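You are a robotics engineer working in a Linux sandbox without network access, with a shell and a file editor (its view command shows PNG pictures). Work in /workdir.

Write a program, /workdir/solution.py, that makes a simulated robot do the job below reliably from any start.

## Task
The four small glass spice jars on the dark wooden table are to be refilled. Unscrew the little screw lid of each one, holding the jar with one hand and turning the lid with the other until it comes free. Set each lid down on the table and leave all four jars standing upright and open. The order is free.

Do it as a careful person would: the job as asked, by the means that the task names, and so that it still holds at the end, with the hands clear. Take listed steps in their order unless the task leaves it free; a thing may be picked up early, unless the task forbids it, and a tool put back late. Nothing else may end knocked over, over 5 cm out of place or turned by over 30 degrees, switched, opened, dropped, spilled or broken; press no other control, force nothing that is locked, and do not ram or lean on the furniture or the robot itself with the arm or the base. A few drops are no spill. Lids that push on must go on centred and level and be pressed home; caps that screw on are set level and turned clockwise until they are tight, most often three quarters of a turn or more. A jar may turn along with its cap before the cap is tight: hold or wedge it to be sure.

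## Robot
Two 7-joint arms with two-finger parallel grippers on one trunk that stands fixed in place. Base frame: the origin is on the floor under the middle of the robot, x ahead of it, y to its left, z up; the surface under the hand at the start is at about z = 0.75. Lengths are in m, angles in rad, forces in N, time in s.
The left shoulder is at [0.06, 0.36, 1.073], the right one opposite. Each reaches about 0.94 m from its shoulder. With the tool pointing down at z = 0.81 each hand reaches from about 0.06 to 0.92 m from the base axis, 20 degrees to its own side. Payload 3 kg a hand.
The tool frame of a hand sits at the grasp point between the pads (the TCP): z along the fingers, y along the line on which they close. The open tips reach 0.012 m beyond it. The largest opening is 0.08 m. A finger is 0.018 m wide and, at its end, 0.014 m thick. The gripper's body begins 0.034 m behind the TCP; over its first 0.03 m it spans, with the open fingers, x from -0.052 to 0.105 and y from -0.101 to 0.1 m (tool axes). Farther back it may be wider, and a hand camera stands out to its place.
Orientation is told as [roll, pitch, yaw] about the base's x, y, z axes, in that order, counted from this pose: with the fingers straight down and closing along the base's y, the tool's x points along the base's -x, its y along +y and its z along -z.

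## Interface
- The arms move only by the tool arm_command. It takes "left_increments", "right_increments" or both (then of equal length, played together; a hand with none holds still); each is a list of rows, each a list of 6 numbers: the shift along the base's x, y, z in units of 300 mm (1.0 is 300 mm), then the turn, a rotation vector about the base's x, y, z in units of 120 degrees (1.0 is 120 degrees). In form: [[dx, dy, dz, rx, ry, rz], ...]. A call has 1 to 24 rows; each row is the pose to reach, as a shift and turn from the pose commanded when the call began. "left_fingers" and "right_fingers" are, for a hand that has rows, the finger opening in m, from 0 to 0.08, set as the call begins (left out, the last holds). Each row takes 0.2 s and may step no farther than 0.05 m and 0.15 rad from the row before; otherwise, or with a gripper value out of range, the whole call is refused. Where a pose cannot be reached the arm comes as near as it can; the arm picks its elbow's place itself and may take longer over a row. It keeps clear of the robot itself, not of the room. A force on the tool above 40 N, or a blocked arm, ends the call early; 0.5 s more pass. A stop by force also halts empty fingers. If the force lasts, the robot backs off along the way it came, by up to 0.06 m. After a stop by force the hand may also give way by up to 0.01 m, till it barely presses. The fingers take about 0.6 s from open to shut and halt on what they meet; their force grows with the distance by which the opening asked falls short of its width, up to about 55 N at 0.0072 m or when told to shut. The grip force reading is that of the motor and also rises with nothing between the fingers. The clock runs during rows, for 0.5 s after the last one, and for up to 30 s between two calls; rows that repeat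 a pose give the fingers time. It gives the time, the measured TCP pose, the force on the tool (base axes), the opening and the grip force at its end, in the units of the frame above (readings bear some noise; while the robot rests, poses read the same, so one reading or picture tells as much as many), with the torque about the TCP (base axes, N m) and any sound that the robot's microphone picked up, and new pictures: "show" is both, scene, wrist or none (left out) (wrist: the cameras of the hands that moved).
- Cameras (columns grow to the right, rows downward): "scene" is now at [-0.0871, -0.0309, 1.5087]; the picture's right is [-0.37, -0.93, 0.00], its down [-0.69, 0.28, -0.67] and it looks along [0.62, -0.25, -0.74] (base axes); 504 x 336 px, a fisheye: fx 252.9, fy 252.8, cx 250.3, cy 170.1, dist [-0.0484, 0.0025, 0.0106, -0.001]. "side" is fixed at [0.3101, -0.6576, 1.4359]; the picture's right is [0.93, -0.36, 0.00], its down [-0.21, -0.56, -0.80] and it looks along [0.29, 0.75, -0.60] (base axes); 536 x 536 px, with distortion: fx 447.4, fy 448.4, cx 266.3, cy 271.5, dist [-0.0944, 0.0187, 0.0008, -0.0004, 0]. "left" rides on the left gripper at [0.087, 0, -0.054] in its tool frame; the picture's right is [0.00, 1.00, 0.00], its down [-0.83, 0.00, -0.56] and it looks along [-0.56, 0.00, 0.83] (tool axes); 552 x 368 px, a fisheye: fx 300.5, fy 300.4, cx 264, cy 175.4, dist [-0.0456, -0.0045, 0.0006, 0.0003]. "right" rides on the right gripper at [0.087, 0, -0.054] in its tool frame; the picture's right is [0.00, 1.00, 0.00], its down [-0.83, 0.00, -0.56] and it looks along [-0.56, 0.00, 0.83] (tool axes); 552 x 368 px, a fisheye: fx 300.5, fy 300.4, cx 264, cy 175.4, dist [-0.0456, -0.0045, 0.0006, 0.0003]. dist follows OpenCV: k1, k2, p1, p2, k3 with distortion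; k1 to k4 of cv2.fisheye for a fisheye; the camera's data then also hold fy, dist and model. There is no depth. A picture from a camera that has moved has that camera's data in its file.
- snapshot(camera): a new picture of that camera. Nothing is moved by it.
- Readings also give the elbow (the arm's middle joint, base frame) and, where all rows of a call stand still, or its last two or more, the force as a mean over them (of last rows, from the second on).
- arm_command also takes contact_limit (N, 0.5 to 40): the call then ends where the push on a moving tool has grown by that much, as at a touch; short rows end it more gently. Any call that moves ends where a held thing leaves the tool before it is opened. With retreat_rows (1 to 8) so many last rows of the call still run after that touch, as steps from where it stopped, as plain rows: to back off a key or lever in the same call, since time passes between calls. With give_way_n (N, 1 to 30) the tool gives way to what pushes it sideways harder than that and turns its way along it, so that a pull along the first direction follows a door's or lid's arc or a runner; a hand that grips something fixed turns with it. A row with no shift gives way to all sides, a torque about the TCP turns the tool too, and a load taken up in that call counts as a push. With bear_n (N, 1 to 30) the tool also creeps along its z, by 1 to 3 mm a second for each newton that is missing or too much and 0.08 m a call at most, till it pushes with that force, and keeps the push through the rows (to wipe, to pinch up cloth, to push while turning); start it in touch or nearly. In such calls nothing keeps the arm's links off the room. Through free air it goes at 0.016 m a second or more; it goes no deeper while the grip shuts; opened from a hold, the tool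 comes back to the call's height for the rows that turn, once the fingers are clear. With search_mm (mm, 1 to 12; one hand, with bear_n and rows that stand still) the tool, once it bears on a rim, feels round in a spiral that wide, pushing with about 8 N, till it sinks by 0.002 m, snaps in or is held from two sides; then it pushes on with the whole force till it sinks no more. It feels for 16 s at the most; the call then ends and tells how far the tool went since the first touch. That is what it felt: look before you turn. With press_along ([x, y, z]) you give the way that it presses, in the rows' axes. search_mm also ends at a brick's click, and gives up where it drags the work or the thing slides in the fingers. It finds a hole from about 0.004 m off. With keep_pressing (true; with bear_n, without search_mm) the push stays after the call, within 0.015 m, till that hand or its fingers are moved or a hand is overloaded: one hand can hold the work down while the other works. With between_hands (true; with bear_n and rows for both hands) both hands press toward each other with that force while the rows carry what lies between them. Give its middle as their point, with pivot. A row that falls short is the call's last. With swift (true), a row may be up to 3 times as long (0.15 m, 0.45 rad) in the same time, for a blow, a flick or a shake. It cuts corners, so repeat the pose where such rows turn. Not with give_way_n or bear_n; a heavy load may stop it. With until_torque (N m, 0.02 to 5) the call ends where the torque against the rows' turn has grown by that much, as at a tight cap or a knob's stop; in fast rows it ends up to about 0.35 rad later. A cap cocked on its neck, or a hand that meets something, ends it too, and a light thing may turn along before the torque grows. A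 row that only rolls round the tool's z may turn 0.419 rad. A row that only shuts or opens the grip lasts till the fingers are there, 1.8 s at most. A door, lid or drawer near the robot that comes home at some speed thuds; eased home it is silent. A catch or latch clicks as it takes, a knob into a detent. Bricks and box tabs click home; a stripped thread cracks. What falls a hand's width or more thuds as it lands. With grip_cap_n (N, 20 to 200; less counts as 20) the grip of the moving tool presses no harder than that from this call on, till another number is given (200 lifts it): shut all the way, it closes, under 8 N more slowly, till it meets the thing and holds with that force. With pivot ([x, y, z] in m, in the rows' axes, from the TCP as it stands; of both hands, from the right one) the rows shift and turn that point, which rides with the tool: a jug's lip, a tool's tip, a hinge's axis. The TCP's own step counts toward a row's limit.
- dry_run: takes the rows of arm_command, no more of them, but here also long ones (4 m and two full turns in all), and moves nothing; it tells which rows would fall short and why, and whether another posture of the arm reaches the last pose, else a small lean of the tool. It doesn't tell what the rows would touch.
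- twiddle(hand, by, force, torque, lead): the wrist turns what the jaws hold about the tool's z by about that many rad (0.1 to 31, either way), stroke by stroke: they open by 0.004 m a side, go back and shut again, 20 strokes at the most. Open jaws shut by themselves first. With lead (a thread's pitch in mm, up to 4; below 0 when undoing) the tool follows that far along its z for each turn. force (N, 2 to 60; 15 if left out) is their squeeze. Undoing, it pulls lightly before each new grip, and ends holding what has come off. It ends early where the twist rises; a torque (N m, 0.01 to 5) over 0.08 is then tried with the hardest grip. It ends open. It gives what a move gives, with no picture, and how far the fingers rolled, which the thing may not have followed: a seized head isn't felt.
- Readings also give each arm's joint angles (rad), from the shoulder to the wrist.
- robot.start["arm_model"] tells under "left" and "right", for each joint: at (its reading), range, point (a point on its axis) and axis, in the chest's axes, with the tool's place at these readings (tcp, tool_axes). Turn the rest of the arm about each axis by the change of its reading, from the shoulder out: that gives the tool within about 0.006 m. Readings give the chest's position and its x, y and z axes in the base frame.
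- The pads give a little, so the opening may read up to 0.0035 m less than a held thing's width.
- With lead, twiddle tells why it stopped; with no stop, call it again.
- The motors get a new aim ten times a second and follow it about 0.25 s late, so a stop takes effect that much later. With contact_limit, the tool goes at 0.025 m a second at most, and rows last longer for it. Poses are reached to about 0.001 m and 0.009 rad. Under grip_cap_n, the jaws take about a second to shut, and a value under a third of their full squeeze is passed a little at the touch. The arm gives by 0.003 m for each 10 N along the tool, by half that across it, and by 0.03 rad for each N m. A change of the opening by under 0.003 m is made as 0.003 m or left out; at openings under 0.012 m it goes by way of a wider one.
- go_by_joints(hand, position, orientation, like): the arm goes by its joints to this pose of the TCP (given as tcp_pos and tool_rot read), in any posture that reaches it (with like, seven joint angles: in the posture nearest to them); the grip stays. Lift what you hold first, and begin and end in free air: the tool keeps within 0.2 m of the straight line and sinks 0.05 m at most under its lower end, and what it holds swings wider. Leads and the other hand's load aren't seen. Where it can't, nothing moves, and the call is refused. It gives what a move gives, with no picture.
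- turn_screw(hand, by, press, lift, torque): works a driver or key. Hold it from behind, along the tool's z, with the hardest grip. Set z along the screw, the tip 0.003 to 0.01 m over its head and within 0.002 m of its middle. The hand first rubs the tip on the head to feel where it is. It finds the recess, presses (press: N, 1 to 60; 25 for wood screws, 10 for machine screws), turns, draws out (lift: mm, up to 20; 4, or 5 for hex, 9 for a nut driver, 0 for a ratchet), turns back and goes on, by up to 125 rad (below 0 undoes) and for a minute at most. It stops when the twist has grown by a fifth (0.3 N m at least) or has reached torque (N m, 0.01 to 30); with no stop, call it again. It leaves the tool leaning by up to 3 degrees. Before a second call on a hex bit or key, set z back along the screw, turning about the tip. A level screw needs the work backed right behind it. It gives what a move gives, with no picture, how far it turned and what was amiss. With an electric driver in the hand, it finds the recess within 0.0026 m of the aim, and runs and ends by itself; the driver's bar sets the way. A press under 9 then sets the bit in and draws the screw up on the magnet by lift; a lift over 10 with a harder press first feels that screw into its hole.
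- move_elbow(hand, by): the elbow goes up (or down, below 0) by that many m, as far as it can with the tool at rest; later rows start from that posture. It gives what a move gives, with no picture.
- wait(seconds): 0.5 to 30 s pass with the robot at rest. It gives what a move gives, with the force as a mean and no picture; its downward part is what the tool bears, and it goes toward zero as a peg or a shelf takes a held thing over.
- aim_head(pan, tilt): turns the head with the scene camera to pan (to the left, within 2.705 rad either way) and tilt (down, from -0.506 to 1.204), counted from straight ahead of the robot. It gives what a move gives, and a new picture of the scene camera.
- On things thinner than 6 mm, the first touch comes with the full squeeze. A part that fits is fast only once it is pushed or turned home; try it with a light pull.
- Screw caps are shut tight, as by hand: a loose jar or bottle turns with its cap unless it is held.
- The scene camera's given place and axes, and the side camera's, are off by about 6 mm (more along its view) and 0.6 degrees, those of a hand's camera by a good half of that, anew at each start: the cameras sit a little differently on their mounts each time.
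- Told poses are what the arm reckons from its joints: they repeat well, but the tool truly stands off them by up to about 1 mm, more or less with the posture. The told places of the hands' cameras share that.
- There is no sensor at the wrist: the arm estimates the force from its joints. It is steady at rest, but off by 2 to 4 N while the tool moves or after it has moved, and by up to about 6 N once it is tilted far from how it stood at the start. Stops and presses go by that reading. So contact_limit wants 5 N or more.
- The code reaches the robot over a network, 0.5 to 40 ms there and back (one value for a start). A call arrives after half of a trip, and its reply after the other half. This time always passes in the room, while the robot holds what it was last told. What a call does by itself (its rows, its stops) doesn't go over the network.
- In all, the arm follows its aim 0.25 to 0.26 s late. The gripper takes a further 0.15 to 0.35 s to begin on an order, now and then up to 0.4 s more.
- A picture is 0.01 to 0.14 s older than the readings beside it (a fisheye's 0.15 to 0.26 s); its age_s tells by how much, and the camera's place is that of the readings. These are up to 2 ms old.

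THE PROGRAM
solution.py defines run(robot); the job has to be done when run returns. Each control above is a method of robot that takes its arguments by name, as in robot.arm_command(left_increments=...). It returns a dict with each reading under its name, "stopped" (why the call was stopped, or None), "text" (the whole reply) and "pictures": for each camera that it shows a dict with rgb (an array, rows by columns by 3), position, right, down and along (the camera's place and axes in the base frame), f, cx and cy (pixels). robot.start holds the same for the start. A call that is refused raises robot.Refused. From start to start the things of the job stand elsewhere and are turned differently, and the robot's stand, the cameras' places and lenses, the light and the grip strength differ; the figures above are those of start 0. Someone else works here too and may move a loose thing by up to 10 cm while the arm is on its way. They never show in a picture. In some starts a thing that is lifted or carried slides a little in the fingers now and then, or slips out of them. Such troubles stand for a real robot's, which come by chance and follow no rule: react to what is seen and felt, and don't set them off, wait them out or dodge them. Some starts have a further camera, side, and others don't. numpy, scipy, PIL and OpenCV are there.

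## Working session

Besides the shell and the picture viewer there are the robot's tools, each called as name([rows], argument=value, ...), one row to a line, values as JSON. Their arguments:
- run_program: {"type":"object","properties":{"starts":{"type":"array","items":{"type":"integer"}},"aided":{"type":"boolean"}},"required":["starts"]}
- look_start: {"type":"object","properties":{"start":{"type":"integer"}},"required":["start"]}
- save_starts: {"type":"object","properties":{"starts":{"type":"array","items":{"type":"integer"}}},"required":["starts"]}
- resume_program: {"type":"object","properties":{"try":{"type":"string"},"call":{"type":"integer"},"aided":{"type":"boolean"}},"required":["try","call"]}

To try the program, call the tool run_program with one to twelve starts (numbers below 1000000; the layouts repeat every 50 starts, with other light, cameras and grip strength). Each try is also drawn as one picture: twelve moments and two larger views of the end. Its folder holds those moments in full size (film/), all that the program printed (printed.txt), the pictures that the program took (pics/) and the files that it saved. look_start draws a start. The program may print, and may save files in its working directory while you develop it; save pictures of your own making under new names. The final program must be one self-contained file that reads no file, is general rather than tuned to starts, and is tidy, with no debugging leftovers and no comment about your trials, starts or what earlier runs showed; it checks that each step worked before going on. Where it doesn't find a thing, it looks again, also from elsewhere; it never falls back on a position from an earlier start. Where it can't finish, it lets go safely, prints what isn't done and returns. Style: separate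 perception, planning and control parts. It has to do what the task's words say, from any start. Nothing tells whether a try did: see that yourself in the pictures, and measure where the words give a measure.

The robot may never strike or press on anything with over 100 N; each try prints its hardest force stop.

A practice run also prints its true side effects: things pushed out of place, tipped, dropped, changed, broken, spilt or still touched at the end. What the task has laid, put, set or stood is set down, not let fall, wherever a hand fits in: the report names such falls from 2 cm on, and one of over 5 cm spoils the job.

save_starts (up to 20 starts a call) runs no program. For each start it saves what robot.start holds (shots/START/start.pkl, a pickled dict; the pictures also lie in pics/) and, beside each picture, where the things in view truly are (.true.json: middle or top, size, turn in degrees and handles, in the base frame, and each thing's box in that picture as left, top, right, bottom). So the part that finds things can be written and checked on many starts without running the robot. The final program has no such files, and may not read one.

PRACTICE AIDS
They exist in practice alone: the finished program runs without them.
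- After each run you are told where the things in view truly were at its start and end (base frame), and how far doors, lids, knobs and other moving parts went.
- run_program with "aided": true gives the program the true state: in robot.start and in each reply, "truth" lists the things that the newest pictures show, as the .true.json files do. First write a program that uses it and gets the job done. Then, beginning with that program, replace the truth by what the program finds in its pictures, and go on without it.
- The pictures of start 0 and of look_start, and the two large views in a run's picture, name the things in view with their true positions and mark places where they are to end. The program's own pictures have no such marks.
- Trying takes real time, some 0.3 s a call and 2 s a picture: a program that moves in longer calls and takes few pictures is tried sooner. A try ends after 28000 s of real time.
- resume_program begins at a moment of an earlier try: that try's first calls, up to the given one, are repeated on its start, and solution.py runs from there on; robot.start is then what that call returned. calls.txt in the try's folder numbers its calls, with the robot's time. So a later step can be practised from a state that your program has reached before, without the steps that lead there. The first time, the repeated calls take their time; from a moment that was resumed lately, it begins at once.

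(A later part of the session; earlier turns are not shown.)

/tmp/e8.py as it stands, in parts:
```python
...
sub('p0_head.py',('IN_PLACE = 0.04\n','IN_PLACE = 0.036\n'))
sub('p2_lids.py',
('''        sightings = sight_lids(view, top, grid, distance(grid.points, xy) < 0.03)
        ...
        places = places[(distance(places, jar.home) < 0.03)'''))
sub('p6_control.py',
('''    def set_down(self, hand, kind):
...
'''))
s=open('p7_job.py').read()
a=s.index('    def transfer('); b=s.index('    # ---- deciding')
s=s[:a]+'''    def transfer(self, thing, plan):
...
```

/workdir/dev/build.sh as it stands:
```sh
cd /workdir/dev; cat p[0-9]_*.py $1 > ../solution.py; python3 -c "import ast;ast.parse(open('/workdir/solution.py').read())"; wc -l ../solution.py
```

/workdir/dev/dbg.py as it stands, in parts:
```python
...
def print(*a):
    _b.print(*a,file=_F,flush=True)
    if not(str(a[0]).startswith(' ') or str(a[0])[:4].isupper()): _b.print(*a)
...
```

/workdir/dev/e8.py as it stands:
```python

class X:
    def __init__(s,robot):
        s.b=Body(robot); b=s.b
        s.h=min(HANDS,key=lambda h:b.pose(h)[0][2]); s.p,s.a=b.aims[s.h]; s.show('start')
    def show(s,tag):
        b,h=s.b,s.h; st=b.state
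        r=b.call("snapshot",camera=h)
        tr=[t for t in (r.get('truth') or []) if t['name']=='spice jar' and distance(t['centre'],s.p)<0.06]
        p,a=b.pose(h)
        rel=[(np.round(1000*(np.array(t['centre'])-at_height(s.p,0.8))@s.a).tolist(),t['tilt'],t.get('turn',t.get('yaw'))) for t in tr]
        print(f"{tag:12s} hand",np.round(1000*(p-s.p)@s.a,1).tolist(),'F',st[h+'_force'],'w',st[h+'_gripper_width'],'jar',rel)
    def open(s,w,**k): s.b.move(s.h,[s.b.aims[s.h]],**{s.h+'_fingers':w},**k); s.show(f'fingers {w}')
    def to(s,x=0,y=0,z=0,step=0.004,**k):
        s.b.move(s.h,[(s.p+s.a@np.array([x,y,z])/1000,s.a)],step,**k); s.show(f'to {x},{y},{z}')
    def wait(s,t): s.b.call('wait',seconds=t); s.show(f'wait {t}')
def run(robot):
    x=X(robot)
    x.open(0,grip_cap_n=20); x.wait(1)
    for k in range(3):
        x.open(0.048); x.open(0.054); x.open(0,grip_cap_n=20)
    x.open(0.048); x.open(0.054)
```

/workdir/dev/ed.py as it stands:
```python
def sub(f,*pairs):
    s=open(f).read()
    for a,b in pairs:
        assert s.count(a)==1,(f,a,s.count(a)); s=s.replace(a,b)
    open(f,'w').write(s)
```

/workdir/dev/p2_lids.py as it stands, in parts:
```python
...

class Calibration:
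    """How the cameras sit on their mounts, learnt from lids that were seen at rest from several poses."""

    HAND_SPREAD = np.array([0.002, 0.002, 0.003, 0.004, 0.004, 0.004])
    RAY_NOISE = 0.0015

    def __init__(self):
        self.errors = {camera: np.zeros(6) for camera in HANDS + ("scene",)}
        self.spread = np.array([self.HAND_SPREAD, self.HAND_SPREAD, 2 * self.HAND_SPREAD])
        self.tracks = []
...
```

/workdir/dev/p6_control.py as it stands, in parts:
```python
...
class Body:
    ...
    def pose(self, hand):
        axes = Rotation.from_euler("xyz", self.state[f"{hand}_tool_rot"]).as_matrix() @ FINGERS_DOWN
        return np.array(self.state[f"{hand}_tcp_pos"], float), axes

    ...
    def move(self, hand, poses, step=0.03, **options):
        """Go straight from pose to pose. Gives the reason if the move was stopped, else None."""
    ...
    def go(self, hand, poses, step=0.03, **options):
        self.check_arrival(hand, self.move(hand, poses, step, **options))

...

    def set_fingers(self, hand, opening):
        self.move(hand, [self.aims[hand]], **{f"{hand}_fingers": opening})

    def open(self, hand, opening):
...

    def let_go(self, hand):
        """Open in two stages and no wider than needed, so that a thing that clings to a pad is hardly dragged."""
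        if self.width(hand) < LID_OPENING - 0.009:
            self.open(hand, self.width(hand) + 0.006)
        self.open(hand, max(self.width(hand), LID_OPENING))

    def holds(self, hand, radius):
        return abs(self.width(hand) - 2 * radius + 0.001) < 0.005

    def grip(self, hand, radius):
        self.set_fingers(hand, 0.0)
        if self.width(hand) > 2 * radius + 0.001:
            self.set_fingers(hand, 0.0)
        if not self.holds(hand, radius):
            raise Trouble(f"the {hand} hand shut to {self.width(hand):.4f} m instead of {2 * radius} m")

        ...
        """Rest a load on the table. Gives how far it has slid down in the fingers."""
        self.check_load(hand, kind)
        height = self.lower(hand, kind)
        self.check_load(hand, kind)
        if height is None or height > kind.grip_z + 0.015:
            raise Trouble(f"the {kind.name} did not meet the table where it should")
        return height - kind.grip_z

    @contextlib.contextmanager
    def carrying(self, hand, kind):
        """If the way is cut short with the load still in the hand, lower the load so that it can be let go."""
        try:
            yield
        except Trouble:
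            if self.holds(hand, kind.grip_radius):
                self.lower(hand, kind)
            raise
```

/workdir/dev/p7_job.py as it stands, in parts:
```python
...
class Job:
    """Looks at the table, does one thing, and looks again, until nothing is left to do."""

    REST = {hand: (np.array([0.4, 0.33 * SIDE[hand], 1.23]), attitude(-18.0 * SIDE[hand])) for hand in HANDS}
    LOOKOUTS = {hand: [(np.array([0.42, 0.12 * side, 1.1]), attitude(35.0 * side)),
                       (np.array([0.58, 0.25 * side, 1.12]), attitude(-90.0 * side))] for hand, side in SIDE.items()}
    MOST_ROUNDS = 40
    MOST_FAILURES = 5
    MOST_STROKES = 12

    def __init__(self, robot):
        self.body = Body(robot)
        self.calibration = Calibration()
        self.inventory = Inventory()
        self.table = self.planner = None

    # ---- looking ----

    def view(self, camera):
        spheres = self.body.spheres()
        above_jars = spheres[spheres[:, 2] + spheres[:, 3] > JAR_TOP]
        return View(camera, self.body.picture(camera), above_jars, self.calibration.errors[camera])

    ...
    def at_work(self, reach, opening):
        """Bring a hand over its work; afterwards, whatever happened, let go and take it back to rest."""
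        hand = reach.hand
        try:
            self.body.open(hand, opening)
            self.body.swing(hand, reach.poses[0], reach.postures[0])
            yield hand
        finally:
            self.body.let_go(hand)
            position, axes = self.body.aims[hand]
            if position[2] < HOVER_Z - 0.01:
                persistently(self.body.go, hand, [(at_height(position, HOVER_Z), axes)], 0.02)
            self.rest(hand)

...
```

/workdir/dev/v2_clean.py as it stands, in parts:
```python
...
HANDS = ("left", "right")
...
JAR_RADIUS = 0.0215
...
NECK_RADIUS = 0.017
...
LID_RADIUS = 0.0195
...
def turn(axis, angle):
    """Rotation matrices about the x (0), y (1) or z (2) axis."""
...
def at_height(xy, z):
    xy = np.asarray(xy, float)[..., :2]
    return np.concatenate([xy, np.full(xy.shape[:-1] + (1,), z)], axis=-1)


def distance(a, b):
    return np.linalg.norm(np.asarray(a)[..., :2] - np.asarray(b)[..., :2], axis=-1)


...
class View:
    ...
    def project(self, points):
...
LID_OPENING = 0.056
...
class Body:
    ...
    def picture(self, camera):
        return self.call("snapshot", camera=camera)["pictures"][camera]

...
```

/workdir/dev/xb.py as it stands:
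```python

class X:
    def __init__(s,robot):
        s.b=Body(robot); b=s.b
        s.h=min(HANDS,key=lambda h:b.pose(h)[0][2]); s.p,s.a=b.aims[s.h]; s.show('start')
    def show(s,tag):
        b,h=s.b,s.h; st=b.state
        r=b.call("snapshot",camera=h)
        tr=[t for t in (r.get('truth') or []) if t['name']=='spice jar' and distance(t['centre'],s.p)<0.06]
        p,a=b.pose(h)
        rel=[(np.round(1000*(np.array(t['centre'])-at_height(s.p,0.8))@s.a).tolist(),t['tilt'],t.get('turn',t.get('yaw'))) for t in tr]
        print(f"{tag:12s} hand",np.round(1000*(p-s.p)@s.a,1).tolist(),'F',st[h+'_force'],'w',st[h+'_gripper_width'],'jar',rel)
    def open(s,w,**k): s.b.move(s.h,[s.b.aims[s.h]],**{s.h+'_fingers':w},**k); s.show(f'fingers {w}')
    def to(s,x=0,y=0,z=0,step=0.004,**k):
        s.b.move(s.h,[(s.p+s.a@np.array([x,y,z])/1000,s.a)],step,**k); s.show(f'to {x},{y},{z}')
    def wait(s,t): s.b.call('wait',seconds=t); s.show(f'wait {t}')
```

```bash
cd /workdir/dev; cat > cl.py <<'EOF'
import cv2,numpy as np,glob,json,re,sys
def shift(a,b,u=264,v=299):
    a,b=(cv2.GaussianBlur(np.log(x.astype(np.float32)+8),(0,0),1.0) for x in (a,b))
    patch=a[v-85:v+35,u-40:u+40]
    m=cv2.matchTemplate(b[v-95:v+45,u-70:u+70],patch,cv2.TM_CCOEFF_NORMED)
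    r,c=np.unravel_index(m.argmax(),m.shape)
    return int(c-30),int(r-10),round(float(m.max()),3),round(float(m[10,30]),3)
if __name__=='__main__':
  for d in sys.argv[1:]:
    d=glob.glob('/workdir/runs/'+d+'*')[0]
    lines=[l for l in open(d+'/printed.txt') if ' hand ' in l]
    fs=sorted(glob.glob(d+'/pics/*.png'))[-len(lines):]
    for i in range(1,len(lines)):
        if lines[i].startswith('fingers'): print(d[-12:],lines[i][:14],lines[i].split('jar')[1].strip(),shift(cv2.imread(fs[i-1]),cv2.imread(fs[i])))
EOF
python3 cl.py 028 029 030 031 032
```

```text
028_start520 fingers 0.048  [([-0.0, -2.0, -2.0], 2, -49.0)] (-9, 4, 0.952, 0.619)
028_start520 fingers 0.052  [([-0.0, -4.0, -2.0], 2, -51.0)] (-6, 2, 0.969, 0.737)
028_start520 fingers 0    h [([1.0, -0.0, -4.0], 3, -50.0)] (17, 10, 0.664, 0.288)
028_start520 fingers 0.048  [([-0.0, -3.0, -4.0], 0, -50.0)] (-11, 1, 0.824, 0.596)
028_start520 fingers 0.052  [([-0.0, -3.0, -4.0], 0, -50.0)] (0, 0, 0.989, 0.989)
028_start520 fingers 0.056  [([-0.0, -3.0, -4.0], 0, -50.0)] (0, 0, 0.979, 0.979)
028_start520 fingers 0.06 h [([-0.0, -3.0, -4.0], 0, -50.0)] (0, 1, 0.981, 0.911)
029_start520 fingers 0.048  [([-0.0, -2.0, -2.0], 2, -49.0)] (-9, 4, 0.951, 0.616)
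029_start520 fingers 0.052  [([-0.0, -5.0, -3.0], 2, -54.0)] (-7, 2, 0.961, 0.689)
029_start520 fingers 0.056  [([-0.0, -7.0, -4.0], 1, -57.0)] (-7, 1, 0.935, 0.749)
029_start520 fingers 0.06 h [([-0.0, -9.0, -5.0], 0, -59.0)] (-6, 5, 0.9, 0.637)
030_start307 fingers 0.048  [([0.0, 3.0, 0.0], 2, -21.0)] (10, -1, 0.911, 0.576)
030_start307 fingers 0.052  [([-0.0, 2.0, -2.0], 0, -21.0)] (0, 0, 0.968, 0.968)
030_start307 fingers 0.056  [([-0.0, 2.0, -2.0], 0, -21.0)] (-1, 0, 0.956, 0.946)
030_start307 fingers 0.06 h [([-0.0, 2.0, -2.0], 0, -21.0)] (0, 0, 0.989, 0.989)
031_start520 fingers 0    h [([0.0, -0.0, 0.0], 2, -46.0)] (0, 0, 0.999, 0.999)
031_start520 fingers 0.048  [([-0.0, -2.0, -2.0], 2, -49.0)] (-10, 3, 0.955, 0.63)
031_start520 fingers 0.054  [([-0.0, -5.0, -2.0], 2, -51.0)] (-10, 3, 0.953, 0.642)
031_start520 fingers 0    h [([-0.0, -0.0, -3.0], 1, -48.0)] (17, 6, 0.707, 0.338)
031_start520 fingers 0.048  [([-0.0, -1.0, -3.0], 0, -48.0)] (-5, 0, 0.949, 0.835)
031_start520 fingers 0.054  [([-0.0, -1.0, -3.0], 0, -48.0)] (-1, 1, 0.971, 0.961)
031_start520 fingers 0    h [([-0.0, -0.0, -3.0], 0, -47.0)] (5, 0, 0.964, 0.846)
031_start520 fingers 0.048  [([-0.0, -0.0, -3.0], 0, -47.0)] (-1, 0, 0.984, 0.973)
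031_start520 fingers 0.054  [([-0.0, -0.0, -3.0], 0, -47.0)] (0, 0, 0.993, 0.993)
031_start520 fingers 0    h [([-0.0, -0.0, -3.0], 0, -47.0)] (1, 0, 0.988, 0.979)
031_start520 fingers 0.048  [([-0.0, -0.0, -3.0], 0, -47.0)] (-1, 0, 0.987, 0.982)
031_start520 fingers 0.054  [([-0.0, -0.0, -3.0], 0, -47.0)] (0, 0, 0.992, 0.992)
032_start307 fingers 0    h [([0.0, -0.0, 1.0], 1, -22.0)] (0, 0, 0.99, 0.99)
032_start307 fingers 0.048  [([0.0, 2.0, 0.0], 2, -22.0)] (8, -2, 0.901, 0.575)
032_start307 fingers 0.054  [([-0.0, 6.0, -1.0], 0, -20.0)] (9, 6, 0.541, 0.383)
032_start307 fingers 0    h [([-0.0, 0.0, -1.0], 1, -20.0)] (-21, 1, 0.815, 0.361)
032_start307 fingers 0.048  [([-0.0, 1.0, -1.0], 0, -20.0)] (6, 0, 0.939, 0.747)
032_start307 fingers 0.054  [([-0.0, 1.0, -1.0], 0, -20.0)] (1, 0, 0.984, 0.976)
032_start307 fingers 0    h [([-0.0, -1.0, -1.0], 1, -20.0)] (-6, 0, 0.953, 0.741)
032_start307 fingers 0.048  [([-0.0, 0.0, -1.0], 0, -20.0)] (5, 0, 0.944, 0.816)
032_start307 fingers 0.054  [([-0.0, 0.0, -1.0], 0, -20.0)] (0, 0, 0.989, 0.989)
032_start307 fingers 0    h [([-0.0, -1.0, -1.0], 0, -20.0)] (-4, 0, 0.967, 0.85)
032_start307 fingers 0.048  [([-0.0, 0.0, -1.0], 0, -20.0)] (2, 0, 0.974, 0.942)
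032_start307 fingers 0.054  [([-0.0, 0.0, -1.0], 0, -20.0)] (0, 0, 0.993, 0.993)
```

```bash
cd /workdir/dev; mkdir -p bak3; cp p[0-9]_*.py bak3/; cat > m1.py <<'EOF'
from ed import sub
sub('p2_lids.py',('''class Calibration:
''','''def shifted_between_pads(before, after, grasp_point):
    """Whether the thing between a hand's pads has moved sideways from one picture of its camera to the next."""
    column, row = np.rint(before.project(grasp_point)).astype(int)
    first, second = (cv2.GaussianBlur(np.log(view.rgb + 8.0), (0, 0), 1.0) for view in (before, after))
    match = cv2.matchTemplate(second[row - 95:row + 40, column - 70:column + 70],
                              first[row - 85:row + 30, column - 40:column + 40], cv2.TM_CCOEFF_NORMED)
    return abs(match.max(0).argmax() - match.shape[1] // 2) > 3


class Calibration:
'''))
sub('p6_control.py',('''    def set_fingers(self, hand, opening):
        self.move(hand, [self.aims[hand]], **{f"{hand}_fingers": opening})
''','''    def set_fingers(self, hand, opening, gently=False):
        self.move(hand, [self.aims[hand]], grip_cap_n=20 if gently else 200, **{f"{hand}_fingers": opening})
'''),('''    def let_go(self, hand):
        """Open in two stages and no wider than needed, so that a thing that clings to a pad is hardly dragged."""
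        if self.width(hand) < LID_OPENING - 0.009:
            self.open(hand, self.width(hand) + 0.006)
        self.open(hand, max(self.width(hand), LID_OPENING))

''',''))
sub('p7_job.py',('''    @contextlib.contextmanager
    def at_work(''','''    def let_go(self, hand):
        """Open in two small stages. A thing that still moves in the second clings to a pad; a gentle grip frees it."""
        width = self.body.width(hand)
        for _ in range(self.MOST_RELEASES):
            self.body.open(hand, width + 0.006)
            before = self.view(hand)
            self.body.open(hand, width + 0.013)
            if not shifted_between_pads(before, self.view(hand), self.body.pose(hand)[0]):
                return
            self.body.set_fingers(hand, 0.0, gently=True)

    @contextlib.contextmanager
    def at_work('''),('''            self.body.let_go(hand)
''','''            if any(self.body.holds(hand, radius) for radius in (NECK_RADIUS, LID_RADIUS, JAR_RADIUS)):
                self.let_go(hand)
            self.body.open(hand, opening)
'''),('''    MOST_STROKES = 12
''','''    MOST_STROKES = 12
    MOST_RELEASES = 8
'''))
EOF
PYTHONPATH=. python3 m1.py
cat xb.py > e8.py; cat >> e8.py <<'EOF'
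def run(robot):
    job=Job(robot); b=job.body
    h=min(HANDS,key=lambda h:b.pose(h)[0][2]); p,a=b.aims[h]
    g=globals(); f=shifted_between_pads; log=[]
    def spy(*k):
        r=f(*k); log.append((int(r),jar())); return r
    g['shifted_between_pads']=spy
    def jar():
        t=[t for t in b.state['truth'] if t['name']=='spice jar' and distance(t['centre'],p)<0.08][0]
        q,ax=b.pose(h)
        return np.round(1000*(np.array(t['centre'])-q)@ax)[1:].tolist(),t['yaw'],t['tilt']
    def centre():
        return [t for t in b.state['truth'] if t['name']=='spice jar' and distance(t['centre'],p)<0.08][0]
    rng=np.random.default_rng(1)
    job.view(h); yaw0=centre()['yaw']
    job.let_go(h); print(log)
    n=0
    for k in range(40):
        log.clear(); t=centre()
        rel=rng.uniform(-1.5,1.5); dz=rng.uniform(-0.002,0.001)
        ax=turn(2,np.radians(t['yaw']-yaw0+rel))@a@turn(1,rng.uniform(-0.01,0.01))
        b.go(h,[(at_height(t['centre'],p[2])+dz*ax[:,2],ax)])
        b.grip(h,JAR_RADIUS)
        b.move(h,[(p+[0,0,-0.003],a@turn(1,0.03)@turn(2,0.03)),(p+[0,0,-0.003],a@turn(1,-0.03)@turn(2,-0.03)),(p,a)])
        job.let_go(h)
        if len(log)>1: print(k,round(rel,1),round(1000*dz,1),log); n+=1
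    print('clings',n)
EOF
sh build.sh e8.py
```

```text
1646 ../solution.py
```

resume_program(try="026_start520", call=138, aided=true)

```text
start 520: the program ran to its end; ended at 495 s after 331 calls; force stops 0; side effects: none; picture: runs/033_start520/film.png
truly, at the start (base frame, m): spice jar middle [0.353, 0.042, 0.8], turned 37.0 degrees; spice jar middle [0.401, 0.18, 0.8], turned -45.0 degrees; spice jar middle [0.623, 0.147, 0.8], turned 21.0 degrees; spice jar middle [0.503, -0.093, 0.8], turned 178.0 degrees; pumpkin middle [0.532, 0.479, 0.837], turned -96.0 degrees; lid middle [0.503, -0.093, 0.844], turned 178.0 degrees; lid middle [0.623, 0.147, 0.844], turned 21.0 degrees; lid middle [0.401, 0.18, 0.844], turned -45.0 degrees; walnut middle [0.819, -0.136, 0.771], turned 174.0 degrees; walnut middle [0.828, -0.054, 0.772], turned -103.0 degrees; walnut middle [0.826, -0.184, 0.771], turned 24.0 degrees; lid middle [0.353, 0.042, 0.844], turned 37.0 degrees; quince middle [0.869, 0.392, 0.797], turned -60.0 degrees; walnut middle [0.859, -0.11, 0.771], turned 23.0 degrees; quince middle [0.859, 0.298, 0.797], turned -162.0 degrees; walnut middle [0.853, -0.015, 0.771], turned -84.0 degrees
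truly, at the end (base frame, m): spice jar middle [0.353, 0.041, 0.8], turned 38.0 degrees; spice jar middle [0.401, 0.18, 0.8], turned -46.0 degrees; spice jar middle [0.623, 0.147, 0.8], turned 21.0 degrees; spice jar middle [0.503, -0.093, 0.8], turned 178.0 degrees; lid middle [0.477, 0.18, 0.759], turned -83.0 degrees; lid middle [0.48, 0.038, 0.759], turned -40.0 degrees; lid middle [0.623, 0.147, 0.844], turned 21.0 degrees; lid middle [0.503, -0.093, 0.844], turned 178.0 degrees; pumpkin middle [0.532, 0.479, 0.837], turned -96.0 degrees
[(1, ([-6.0, -2.0], -52.0, 2)), (0, ([-2.0, -3.0], -48.0, 0))]
11 0.8 -0.2 [(1, ([-5.0, -3.0], -56.0, 2)), (1, ([-5.0, -4.0], -58.0, 2)), (1, ([-5.0, -4.0], -57.0, 2)), (1, ([-5.0, -4.0], -58.0, 2)), (1, ([-6.0, -4.0], -57.0, 2)), (1, ([-6.0, -3.0], -56.0, 2)), (1, ([-6.0, -4.0], -57.0, 2)), (1, ([-6.0, -5.0], -58.0, 2))]
19 1.1 0.6 [(1, ([-6.0, -2.0], -53.0, 2)), (0, ([-2.0, -4.0], -49.0, 0))]
clings 2
```

```bash
cd /workdir/runs/033_start520; head -3 calls.txt; awk '{printf "%s:%s ", $1, substr($4,1,1)} END {print ""}' calls.txt | cut -c1-2600
```

```text
1 1.9 s arm_command
2 4.3 s arm_command
3 5.5 s aim_head
1:a 2:a 3:a 4:w 5:s 6:s 7:s 8:a 9:w 10:s 11:a 12:w 13:s 14:a 15:w 16:s 17:g 18:w 19:s 20:s 21:s 22:a 23:w 24:s 25:a 26:w 27:s 28:a 29:w 30:s 31:g 32:w 33:s 34:s 35:s 36:a 37:g 38:a 39:w 40:s 41:a 42:w 43:s 44:a 45:a 46:w 47:s 48:a 49:g 50:a 51:a 52:a 53:a 54:a 55:a 56:a 57:a 58:a 59:a 60:a 61:a 62:a 63:a 64:a 65:a 66:a 67:a 68:a 69:a 70:a 71:a 72:a 73:a 74:a 75:a 76:a 77:a 78:a 79:a 80:a 81:a 82:a 83:g 84:a 85:a 86:a 87:g 88:w 89:s 90:s 91:s 92:a 93:g 94:a 95:w 96:s 97:a 98:w 99:s 100:a 101:a 102:w 103:s 104:g 105:a 106:a 107:a 108:a 109:a 110:a 111:a 112:a 113:a 114:a 115:a 116:a 117:a 118:a 119:a 120:a 121:a 122:a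 123:a 124:a 125:a 126:a 127:a 128:a 129:a 130:a 131:a 132:a 133:a 134:a 135:a 136:a 137:a 138:g 139:s 140:a 141:s 142:a 143:s 144:a 145:a 146:s 147:a 148:s 149:a 150:a 151:a 152:a 153:s 154:a 155:s 156:a 157:a 158:a 159:a 160:s 161:a 162:s 163:a 164:a 165:a 166:a 167:s 168:a 169:s 170:a 171:a 172:a 173:a 174:s 175:a 176:s 177:a 178:a 179:a 180:a 181:s 182:a 183:s 184:a 185:a 186:a 187:a 188:s 189:a 190:s 191:a 192:a 193:a 194:a 195:s 196:a 197:s 198:a 199:a 200:a 201:a 202:s 203:a 204:s 205:a 206:a 207:a 208:a 209:s 210:a 211:s 212:a 213:a 214:a 215:a 216:s 217:a 218:s 219:a 220:a 221:a 222:a 223:s 224:a 225:s 226:a 227:a 228:a 229:a 230:s 231:a 232:s 233:a 234:a 235:s 236:a 237:s 238:a 239:a 240:s 241:a 242:s 243:a 244:a 245:s 246:a 247:s 248:a 249:a 250:s 251:a 252:s 253:a 254:a 255:s 256:a 257:s 258:a 259:a 260:s 261:a 262:s 263:a 264:a 265:s 266:a 267:s 268:a 269:a 270:a 271:a 272:a 273:s 274:a 275:s 276:a 277:a 278:a 279:a 280:s 281:a 282:s 283:a 284:a 285:a 286:a 287:s 288:a 289:s 290:a 291:a 292:a 293:a 294:s 295:a 296:s 297:a 298:a 299:a 300:a 301:s 302:a 303:s 304:a 305:a 306:a 307:a 308:s 309:a 310:s 311:a 312:a 313:a 314:a 315:s 316:a 317:s 318:a 319:a 320:a 321:a 322:s 323:a 324:s 325:a 326:a 327:s 328:a 329:s 330:a 331:a 332:a 333:a 334:s 335:a 336:s 337:a 338:a 339:a 340:a 341:s 342:a 343:s 344:a 345:a 346:a 347:a 348:s 349:a 350:s 351:a 352:a 353:a 354:a 355:s 356:a 357:s 358:a 359:a 360:a 361:a 362:s 363:a 364:s 365:a 366:a 367:a 368:a 369:s 370:a 371:s 372:a 373:a 374:a 375:a 376:s 377:a 378:s 379:a 380:a 381:a 382:a 383:s 384:a 385:s 386:a 387:a 388:a 389:a 390:s 391:a 392:s 393:a 394:a 395:a 396:a 397:s 398:a 399:s 400:a 401:a 402:a 403:a 404:s 405:a 406:s 407:a 408:a 409:a 410:a 411:s 412:a 413:s 414:a 415:a 416:a 417:a 418:s 419:a 420:s 421:a 422:a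 423:a 424:a 425:s 426:a 427:s 428:a 429:a 430:a 431:a 432:s 433:a 434:s 435:a 436:a 437:a 438:a 439:s 440:a 441:s 442:a 443:a 444:a 445:a 446:s 447:a 448:s 449:a 450:a 451:a 45
```

```bash
cd /workdir/dev; cat xb.py > e8.py; cat >> e8.py <<'EOF'
def run(robot):
    x=X(robot)
    x.open(0.048); x.open(0.055)
    x.to(0,0,-4); x.to(0,0,-8); x.to(0,0,-12); x.to(0,0,-4); x.to(0,0,4); x.to(0,0,0);
    x.open(0,grip_cap_n=200); x.open(0.048); x.open(0.055)
    x.open(0,grip_cap_n=200); x.open(0.048); x.open(0.055)
EOF
sh build.sh e8.py
```

```text
1625 ../solution.py
```

resume_program(try="033_start520", call=228, aided=true)

```text
start 520: the program ran to its end; ended at 312 s after 29 calls; force stops 0; side effects: none; picture: runs/034_start520/film.png
truly, at the start (base frame, m): spice jar middle [0.353, 0.042, 0.8], turned 37.0 degrees; spice jar middle [0.401, 0.18, 0.8], turned -45.0 degrees; spice jar middle [0.623, 0.147, 0.8], turned 21.0 degrees; spice jar middle [0.503, -0.093, 0.8], turned 178.0 degrees; pumpkin middle [0.532, 0.479, 0.837], turned -96.0 degrees; lid middle [0.503, -0.093, 0.844], turned 178.0 degrees; lid middle [0.623, 0.147, 0.844], turned 21.0 degrees; lid middle [0.401, 0.18, 0.844], turned -45.0 degrees; walnut middle [0.819, -0.136, 0.771], turned 174.0 degrees; walnut middle [0.828, -0.054, 0.772], turned -103.0 degrees; walnut middle [0.826, -0.184, 0.771], turned 24.0 degrees; lid middle [0.353, 0.042, 0.844], turned 37.0 degrees; quince middle [0.869, 0.392, 0.797], turned -60.0 degrees; walnut middle [0.859, -0.11, 0.771], turned 23.0 degrees; quince middle [0.859, 0.298, 0.797], turned -162.0 degrees; walnut middle [0.853, -0.015, 0.771], turned -84.0 degrees
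truly, at the end (base frame, m): spice jar middle [0.353, 0.041, 0.8], turned 38.0 degrees; spice jar middle [0.391, 0.18, 0.8], turned -61.0 degrees; spice jar middle [0.623, 0.147, 0.8], turned 21.0 degrees; spice jar middle [0.503, -0.093, 0.8], turned 178.0 degrees; lid middle [0.477, 0.18, 0.759], turned -83.0 degrees; lid middle [0.48, 0.038, 0.759], turned -40.0 degrees; lid middle [0.623, 0.147, 0.844], turned 21.0 degrees; lid middle [0.503, -0.093, 0.844], turned 178.0 degrees; pumpkin middle [0.532, 0.479, 0.837], turned -96.0 degrees
start        hand [0.0, 0.0, 0.0] F [-0.8, 1.3, 1.0] w 0.0416 jar [([1.0, 1.0, -1.0], 2, -47.0)]
fingers 0.048 hand [-0.1, -0.2, -1.1] F [-2.1, 2.8, 0.5] w 0.0475 jar [([1.0, -2.0, -5.0], 2, -52.0)]
fingers 0.055 hand [-0.2, -0.1, 0.0] F [-2.1, 2.1, -0.5] w 0.0546 jar [([1.0, -5.0, -5.0], 2, -56.0)]
to 0,0,-4    hand [-0.4, 0.1, -4.6] F [-1.4, 0.5, 0.4] w 0.0546 jar [([1.0, -5.0, -7.0], 2, -51.0)]
to 0,0,-8    hand [-0.5, 0.0, -8.7] F [-0.9, 0.7, 0.6] w 0.0546 jar [([1.0, -6.0, -10.0], 2, -46.0)]
to 0,0,-12   hand [-0.3, -0.2, -12.1] F [-1.0, 0.2, 0.3] w 0.0546 jar [([1.0, -6.0, -13.0], 2, -46.0)]
to 0,0,-4    hand [-0.4, -0.7, -4.9] F [-2.3, 0.2, -1.0] w 0.0546 jar [([1.0, -6.0, -9.0], 2, -55.0)]
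to 0,0,4     hand [-0.3, -0.2, 3.5] F [-2.8, 1.0, 4.0] w 0.0548 jar [([1.0, -5.0, -5.0], 2, -67.0)]
to 0,0,0     hand [-0.3, -0.6, -0.4] F [-1.3, -0.4, 0.8] w 0.0546 jar [([1.0, -5.0, -7.0], 2, -61.0)]
fingers 0    hand [-0.3, -1.0, -0.7] F [-2.1, -0.7, 3.7] w 0.0427 jar [([-0.0, -0.0, -4.0], 2, -56.0)]
fingers 0.048 hand [-0.4, -0.4, -0.6] F [-1.5, 1.6, 3.4] w 0.0475 jar [([-0.0, -2.0, -6.0], 2, -59.0)]
fingers 0.055 hand [-0.5, -0.4, -0.5] F [-1.8, 0.6, 3.4] w 0.0546 jar [([-0.0, -5.0, -8.0], 1, -64.0)]
fingers 0    hand [-1.0, -0.0, -0.7] F [-1.9, 0.5, 0.0] w 0.0407 jar [([-0.0, 1.0, -10.0], 1, -61.0)]
fingers 0.048 hand [-1.0, -0.0, -0.6] F [-2.0, 0.3, 0.0] w 0.0477 jar [([-0.0, 1.0, -10.0], 0, -61.0)]
fingers 0.055 hand [-1.0, -0.0, -0.7] F [-2.0, 0.4, 0.3] w 0.0548 jar [([-0.0, 1.0, -10.0], 0, -61.0)]
```

```bash
cd /workdir/dev; cat >> xb.py <<'EOF'
    def tilt(s,roll=0,pitch=0,yaw=0,x=0,y=0,z=0):
        r=np.radians
        s.b.move(s.h,[(s.p+s.a@np.array([x,y,z])/1000,s.a@turn(2,r(roll))@turn(1,r(pitch))@turn(0,r(yaw)))],0.004); s.show(f'r{roll} p{pitch} y{yaw} x{x}')
EOF
cat xb.py > e8.py; cat >> e8.py <<'EOF'
def run(robot):
    x=X(robot)
    x.open(0.048); x.open(0.055)
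    x.tilt(3); x.tilt(6); x.tilt(6,x=-2); x.tilt(9,x=-2); x.tilt(0); x.open(0.061)
EOF
sh build.sh e8.py
```

```text
1626 ../solution.py
```

resume_program(try="033_start520", call=228, aided=true)

```text
start 520: the program ran to its end; ended at 303 s after 17 calls; force stops 0; side effects: spice jar is still touched; picture: runs/035_start520/film.png
truly, at the start (base frame, m): spice jar middle [0.353, 0.042, 0.8], turned 37.0 degrees; spice jar middle [0.401, 0.18, 0.8], turned -45.0 degrees; spice jar middle [0.623, 0.147, 0.8], turned 21.0 degrees; spice jar middle [0.503, -0.093, 0.8], turned 178.0 degrees; pumpkin middle [0.532, 0.479, 0.837], turned -96.0 degrees; lid middle [0.503, -0.093, 0.844], turned 178.0 degrees; lid middle [0.623, 0.147, 0.844], turned 21.0 degrees; lid middle [0.401, 0.18, 0.844], turned -45.0 degrees; walnut middle [0.819, -0.136, 0.771], turned 174.0 degrees; walnut middle [0.828, -0.054, 0.772], turned -103.0 degrees; walnut middle [0.826, -0.184, 0.771], turned 24.0 degrees; lid middle [0.353, 0.042, 0.844], turned 37.0 degrees; quince middle [0.869, 0.392, 0.797], turned -60.0 degrees; walnut middle [0.859, -0.11, 0.771], turned 23.0 degrees; quince middle [0.859, 0.298, 0.797], turned -162.0 degrees; walnut middle [0.853, -0.015, 0.771], turned -84.0 degrees
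truly, at the end (base frame, m): spice jar middle [0.353, 0.041, 0.8], turned 38.0 degrees; spice jar middle [0.398, 0.189, 0.801], turned -55.0 degrees; spice jar middle [0.623, 0.147, 0.8], turned 21.0 degrees; spice jar middle [0.503, -0.093, 0.8], turned 178.0 degrees; lid middle [0.477, 0.18, 0.759], turned -83.0 degrees; lid middle [0.48, 0.038, 0.759], turned -40.0 degrees; lid middle [0.623, 0.147, 0.844], turned 21.0 degrees; lid middle [0.503, -0.093, 0.844], turned 178.0 degrees; pumpkin middle [0.532, 0.479, 0.837], turned -96.0 degrees; quince middle [0.85, 0.202, 0.795], turned -179.0 degrees
start        hand [0.0, 0.0, 0.0] F [-0.8, 1.3, 1.0] w 0.0416 jar [([1.0, 1.0, -1.0], 2, -47.0)]
fingers 0.048 hand [-0.1, -0.2, -1.1] F [-2.1, 2.8, 0.5] w 0.0475 jar [([1.0, -2.0, -5.0], 2, -52.0)]
fingers 0.055 hand [-0.2, -0.1, 0.0] F [-2.1, 2.1, -0.5] w 0.0546 jar [([1.0, -5.0, -5.0], 2, -56.0)]
r3 p0 y0 x0  hand [-0.3, -0.0, 0.0] F [-2.3, 0.6, 1.5] w 0.0546 jar [([1.0, -6.0, -5.0], 3, -55.0)]
r6 p0 y0 x0  hand [-0.2, 0.2, 0.0] F [-1.9, 0.6, 1.9] w 0.0546 jar [([1.0, -6.0, -5.0], 5, -56.0)]
r6 p0 y0 x-2 hand [-0.2, -0.0, 0.2] F [-1.6, -0.2, 5.9] w 0.0546 jar [([1.0, -6.0, -5.0], 5, -57.0)]
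r9 p0 y0 x-2 hand [-0.1, 0.4, -0.2] F [-2.5, -1.4, 6.3] w 0.0543 jar [([2.0, -7.0, -5.0], 8, -57.0)]
r0 p0 y0 x0  hand [-0.3, -0.2, 0.0] F [-1.1, 1.6, 1.4] w 0.0546 jar [([1.0, -6.0, -4.0], 2, -53.0)]
fingers 0.061 hand [-0.3, -0.2, 0.0] F [-1.2, 1.9, 0.3] w 0.0605 jar [([1.0, -8.0, -4.0], 2, -54.0)]
```

resume_program(try="026_start520", call=138, aided=true)

```text
start 520: the program ran to its end; ended at 228 s after 17 calls; force stops 0; side effects: spice jar is still touched; picture: runs/036_start520/film.png
truly, at the start (base frame, m): spice jar middle [0.353, 0.042, 0.8], turned 37.0 degrees; spice jar middle [0.401, 0.18, 0.8], turned -45.0 degrees; spice jar middle [0.623, 0.147, 0.8], turned 21.0 degrees; spice jar middle [0.503, -0.093, 0.8], turned 178.0 degrees; pumpkin middle [0.532, 0.479, 0.837], turned -96.0 degrees; lid middle [0.503, -0.093, 0.844], turned 178.0 degrees; lid middle [0.623, 0.147, 0.844], turned 21.0 degrees; lid middle [0.401, 0.18, 0.844], turned -45.0 degrees; walnut middle [0.819, -0.136, 0.771], turned 174.0 degrees; walnut middle [0.828, -0.054, 0.772], turned -103.0 degrees; walnut middle [0.826, -0.184, 0.771], turned 24.0 degrees; lid middle [0.353, 0.042, 0.844], turned 37.0 degrees; quince middle [0.869, 0.392, 0.797], turned -60.0 degrees; walnut middle [0.859, -0.11, 0.771], turned 23.0 degrees; quince middle [0.859, 0.298, 0.797], turned -162.0 degrees; walnut middle [0.853, -0.015, 0.771], turned -84.0 degrees
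truly, at the end (base frame, m): spice jar middle [0.353, 0.041, 0.8], turned 38.0 degrees; spice jar middle [0.396, 0.19, 0.8], turned -54.0 degrees; spice jar middle [0.623, 0.147, 0.8], turned 21.0 degrees; spice jar middle [0.503, -0.093, 0.8], turned 178.0 degrees; lid middle [0.477, 0.18, 0.759], turned -83.0 degrees; lid middle [0.48, 0.038, 0.759], turned -40.0 degrees; lid middle [0.623, 0.147, 0.844], turned 21.0 degrees; lid middle [0.503, -0.093, 0.844], turned 178.0 degrees; pumpkin middle [0.532, 0.479, 0.837], turned -96.0 degrees
start        hand [0.0, 0.0, 0.0] F [-2.6, 1.3, 1.5] w 0.0416 jar [([0.0, -0.0, 0.0], 2, -46.0)]
fingers 0.048 hand [0.0, -0.1, -0.0] F [-2.4, 1.8, 0.4] w 0.0475 jar [([-0.0, -2.0, -2.0], 2, -49.0)]
fingers 0.055 hand [-0.1, -0.0, 0.0] F [-2.5, 1.7, 0.6] w 0.0546 jar [([-0.0, -6.0, -3.0], 2, -52.0)]
r3 p0 y0 x0  hand [-0.1, 0.1, 0.1] F [-0.8, 2.0, 0.7] w 0.0546 jar [([1.0, -6.0, -3.0], 3, -54.0)]
r6 p0 y0 x0  hand [0.0, 0.3, 0.1] F [-1.4, 0.3, 1.7] w 0.0546 jar [([1.0, -6.0, -4.0], 6, -55.0)]
r6 p0 y0 x-2 hand [-2.2, 0.2, -0.1] F [-1.3, 1.2, 1.1] w 0.0546 jar [([1.0, -6.0, -5.0], 5, -55.0)]
r9 p0 y0 x-2 hand [-2.0, -0.0, -0.0] F [-1.3, 0.9, 1.5] w 0.0546 jar [([1.0, -6.0, -5.0], 5, -55.0)]
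r0 p0 y0 x0  hand [0.1, 0.0, -0.0] F [-1.2, 1.2, 0.3] w 0.0546 jar [([1.0, -6.0, -5.0], 5, -55.0)]
fingers 0.061 hand [0.1, -0.1, -0.1] F [-1.3, 1.2, 0.3] w 0.0605 jar [([-0.0, -9.0, -5.0], 1, -54.0)]
```

```bash
cd /workdir/dev; cat xb.py > e8.py; cat >> e8.py <<'EOF'
def run(robot):
    job=Job(robot); b=job.body
    h=min(HANDS,key=lambda h:b.pose(h)[0][2]); p,a=b.aims[h]
    def centre():
        return [t for t in b.state['truth'] if t['name']=='spice jar' and distance(t['centre'],p)<0.08][0]
    def off():
        b.picture(h); q,ax=b.pose(h); return (1000*(np.array(centre()['centre'])-q)@ax)[1:].round()
    def fingers(w,cap=200): b.move(h,[b.aims[h]],grip_cap_n=cap,**{h+'_fingers':w})
    rng=np.random.default_rng(2)
    off(); yaw0=centre()['yaw']
    def cycle(cap,rel,dz):
        t=centre()
        ax=turn(2,np.radians(t['yaw']-yaw0+rel))@a@turn(1,rng.uniform(-0.01,0.01))
        b.move(h,[(at_height(t['centre'],p[2])+dz*ax[:,2],ax)])
        fingers(0,cap); w=b.width(h); f=b.state[h+'_grasp_force']
        b.move(h,[(p+[0,0,-0.003],a@turn(1,0.03)@turn(2,0.03)),(p+[0,0,-0.003],a@turn(1,-0.03)@turn(2,-0.03)),(p,a)])
        fingers(0.048); fingers(0.055)
        return abs(off()[0])>=4,w,f
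    def free():
        for n in range(1,12):
            fingers(0); fingers(0.048); fingers(0.055)
            o=off()
            if abs(o[0])<4: return n,o.tolist()
        for n in range(1,12):
            if not cycle(200,4,0)[0]: return 'wiggle',n
    fingers(0.048); fingers(0.055); print('first',free())
    res={}
    for k in range(180):
        cap=(200,30,20)[k%3]; rel=rng.uniform(0,1.6); dz=rng.uniform(-0.0007,0.001)
        c,w,f=cycle(cap,rel,dz)
        res.setdefault(cap,[]).append((c,w,f))
        if c: print(k,cap,round(rel,1),round(1000*dz,1),'t',b.state['time'],free())
    for cap,r in res.items(): print(cap,np.mean(r,axis=0))
EOF
sh build.sh e8.py
```

```text
1655 ../solution.py
```

resume_program(try="026_start520", call=138, aided=true)

```text
start 520: the program ran to its end; ended at 1287 s after 1103 calls; force stops 0; side effects: none; picture: runs/037_start520/film.png
truly, at the start (base frame, m): spice jar middle [0.353, 0.042, 0.8], turned 37.0 degrees; spice jar middle [0.401, 0.18, 0.8], turned -45.0 degrees; spice jar middle [0.623, 0.147, 0.8], turned 21.0 degrees; spice jar middle [0.503, -0.093, 0.8], turned 178.0 degrees; pumpkin middle [0.532, 0.479, 0.837], turned -96.0 degrees; lid middle [0.503, -0.093, 0.844], turned 178.0 degrees; lid middle [0.623, 0.147, 0.844], turned 21.0 degrees; lid middle [0.401, 0.18, 0.844], turned -45.0 degrees; walnut middle [0.819, -0.136, 0.771], turned 174.0 degrees; walnut middle [0.828, -0.054, 0.772], turned -103.0 degrees; walnut middle [0.826, -0.184, 0.771], turned 24.0 degrees; lid middle [0.353, 0.042, 0.844], turned 37.0 degrees; quince middle [0.869, 0.392, 0.797], turned -60.0 degrees; walnut middle [0.859, -0.11, 0.771], turned 23.0 degrees; quince middle [0.859,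 0.298, 0.797], turned -162.0 degrees; walnut middle [0.853, -0.015, 0.771], turned -84.0 degrees
truly, at the end (base frame, m): spice jar middle [0.353, 0.041, 0.8], turned 38.0 degrees; spice jar middle [0.4, 0.181, 0.8], turned -46.0 degrees; spice jar middle [0.623, 0.147, 0.8], turned 21.0 degrees; spice jar middle [0.503, -0.093, 0.8], turned 178.0 degrees; lid middle [0.477, 0.18, 0.759], turned -83.0 degrees; lid middle [0.48, 0.038, 0.759], turned -40.0 degrees; lid middle [0.623, 0.147, 0.844], turned 21.0 degrees; lid middle [0.503, -0.093, 0.844], turned 178.0 degrees; pumpkin middle [0.532, 0.479, 0.837], turned -96.0 degrees; quince middle [0.85, 0.202, 0.795], turned -179.0 degrees
first (1, [-3.0, -3.0])
12 200 0.8 0.3 t 301.6 (4, [-2.0, -4.0])
200 [1.66666667e-02 4.15566667e-02 4.60016667e+01]
30 [ 0.          0.04164    27.50833333]
20 [ 0.          0.04169667 18.45833333]
```

```bash
cd /workdir/dev; cat xb.py > e8.py; cat >> e8.py <<'EOF'
def run(robot):
    job=Job(robot); b=job.body
    h=min(HANDS,key=lambda h:b.pose(h)[0][2]); p,a=b.aims[h]
    def centre():
        return [t for t in b.state['truth'] if t['name']=='spice jar' and distance(t['centre'],p)<0.08][0]
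    def off():
        b.picture(h); q,ax=b.pose(h); return (1000*(np.array(centre()['centre'])-q)@ax)[1:].round()
    def fingers(w,cap=200): b.move(h,[b.aims[h]],grip_cap_n=cap,**{h+'_fingers':w})
    rng=np.random.default_rng(3)
    off()
    def cycle(cap,rel,dz,dy):
        t=centre()
        ax=turn(2,np.radians(rel))@a@turn(1,rng.uniform(-0.03,0.03))@turn(2,rng.uniform(-0.01,0.01))
        b.move(h,[(at_height(t['centre'],p[2])+dz*ax[:,2]+dy*ax[:,1],ax)])
        fingers(0,cap); w=b.width(h); f=b.state[h+'_grasp_force']
        d=np.array([0,0,-0.005])
        b.move(h,[(p+d,a@turn(1,0.04)@turn(2,0.04)),(p+d,a@turn(1,-0.04)@turn(2,0.04)),(p+d,a@turn(1,-0.04)@turn(2,-0.04)),(p+d,a@turn(1,0.04)@turn(2,-0.04)),(p,a)])
        fingers(0.048); fingers(0.055)
        return abs(off()[0])>=4,w,f
    def free():
        for n in range(1,12):
            fingers(0); fingers(0.048); fingers(0.055)
            o=off()
            if abs(o[0])<4: return n,o.tolist()
        for n in range(1,12):
            if not cycle(200,4,0,0)[0]: return 'wiggle',n
    fingers(0.048); fingers(0.055); print('first',free())
    res={}
    for k in range(240):
        cap=(200,25)[k%2]; rel=rng.uniform(-6,6); dz=rng.uniform(-0.003,0.001); dy=rng.uniform(-0.001,0.001)
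        c,w,f=cycle(cap,rel,dz,dy)
        res.setdefault(cap,[]).append((c,w,f))
        if c: print(k,cap,'w',w,'dz',round(1000*dz,1),'t',b.state['time'],centre()['yaw'],centre()['tilt'],off(),free())
    for cap,r in res.items(): print(cap,np.mean(r,axis=0))
EOF
sh build.sh e8.py
```

```text
1656 ../solution.py
```

resume_program(try="026_start520", call=138, aided=true)

```text
start 520: the program ran to its end; ended at 1761 s after 1467 calls; force stops 0; side effects: none; picture: runs/038_start520/film.png
truly, at the start (base frame, m): spice jar middle [0.353, 0.042, 0.8], turned 37.0 degrees; spice jar middle [0.401, 0.18, 0.8], turned -45.0 degrees; spice jar middle [0.623, 0.147, 0.8], turned 21.0 degrees; spice jar middle [0.503, -0.093, 0.8], turned 178.0 degrees; pumpkin middle [0.532, 0.479, 0.837], turned -96.0 degrees; lid middle [0.503, -0.093, 0.844], turned 178.0 degrees; lid middle [0.623, 0.147, 0.844], turned 21.0 degrees; lid middle [0.401, 0.18, 0.844], turned -45.0 degrees; walnut middle [0.819, -0.136, 0.771], turned 174.0 degrees; walnut middle [0.828, -0.054, 0.772], turned -103.0 degrees; walnut middle [0.826, -0.184, 0.771], turned 24.0 degrees; lid middle [0.353, 0.042, 0.844], turned 37.0 degrees; quince middle [0.869, 0.392, 0.797], turned -60.0 degrees; walnut middle [0.859, -0.11, 0.771], turned 23.0 degrees; quince middle [0.859, 0.298, 0.797], turned -162.0 degrees; walnut middle [0.853, -0.015, 0.771], turned -84.0 degrees
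truly, at the end (base frame, m): spice jar middle [0.353, 0.041, 0.8], turned 38.0 degrees; spice jar middle [0.402, 0.181, 0.8], turned -110.0 degrees; spice jar middle [0.623, 0.147, 0.8], turned 21.0 degrees; spice jar middle [0.503, -0.093, 0.8], turned 178.0 degrees; lid middle [0.477, 0.18, 0.759], turned -83.0 degrees; lid middle [0.48, 0.038, 0.759], turned -40.0 degrees; lid middle [0.623, 0.147, 0.844], turned 21.0 degrees; lid middle [0.503, -0.093, 0.844], turned 178.0 degrees; pumpkin middle [0.532, 0.479, 0.837], turned -96.0 degrees
first (1, [-3.0, -3.0])
18 200 w 0.0414 dz -1.5 t 346.5 -50.0 0 [4. 3.] (1, [2.0, 4.0])
42 200 w 0.0414 dz 0.5 t 504.5 -42.0 0 [ 4. -2.] (1, [1.0, -2.0])
49 25 w 0.0418 dz -0.4 t 552.5 -46.0 0 [ 4. -4.] (1, [2.0, -4.0])
62 200 w 0.0414 dz -1.2 t 639.1 -46.0 0 [ 4. -0.] (1, [-0.0, -0.0])
200 [2.50000000e-02 4.16733333e-02 4.59716667e+01]
25 [8.33333333e-03 4.18858333e-02 2.28966667e+01]
```

resume_program(try="020_start307", call=82, aided=true)

```text
start 307: the program ran to its end; ended at 1743 s after 1566 calls; force stops 0; side effects: none; picture: runs/039_start307/film.png
truly, at the start (base frame, m): spice jar middle [0.494, -0.224, 0.8], turned 105.0 degrees; spice jar middle [0.36, -0.099, 0.8], turned -22.0 degrees; spice jar middle [0.523, 0.164, 0.8], turned -139.0 degrees; spice jar middle [0.673, -0.088, 0.8], turned 169.0 degrees; lid middle [0.523, 0.164, 0.844], turned -139.0 degrees; lid middle [0.494, -0.224, 0.844], turned 105.0 degrees; lid middle [0.673, -0.088, 0.844], turned 169.0 degrees; quince middle [0.825, 0.292, 0.795], turned -172.0 degrees; lid middle [0.36, -0.099, 0.844], turned -22.0 degrees; pumpkin middle [0.476, 0.528, 0.837], turned -89.0 degrees; quince middle [0.822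, 0.388, 0.797], turned -155.0 degrees; walnut middle [0.854, 0.077, 0.771], turned -77.0 degrees; walnut middle [0.835, 0.035, 0.772], turned -96.0 degrees; walnut middle [0.897, 0.122, 0.772], turned 70.0 degrees; quince middle [0.918, 0.293, 0.797], turned -20.0 degrees; walnut middle [0.876, 0.033, 0.771], turned -169.0 degrees
truly, at the end (base frame, m): spice jar middle [0.494, -0.224, 0.8], turned 105.0 degrees; spice jar middle [0.36, -0.099, 0.8], turned -96.0 degrees; spice jar middle [0.523, 0.164, 0.8], turned -139.0 degrees; spice jar middle [0.673, -0.088, 0.8], turned 169.0 degrees; lid middle [0.494, -0.224, 0.844], turned 105.0 degrees; lid middle [0.541, -0.159, 0.759], turned -23.0 degrees; lid middle [0.523, 0.164, 0.844], turned -139.0 degrees; lid middle [0.673, -0.088, 0.844], turned 169.0 degrees
first (1, [0.0, -2.0])
18 200 w 0.0413 dz -1.5 t 247.8 -5.0 0 [7. 2.] (1, [1.0, 1.0])
56 200 w 0.0416 dz -0.3 t 489.5 -20.0 2 [-6. -5.] ('wiggle', 10)
172 200 w 0.0423 dz -0.8 t 1319.0 -51.0 0 [-7. -2.] (2, [-2.0, -2.0])
200 [2.50000000e-02 4.17050000e-02 4.39908333e+01]
25 [ 0.          0.04191667 22.15333333]
```

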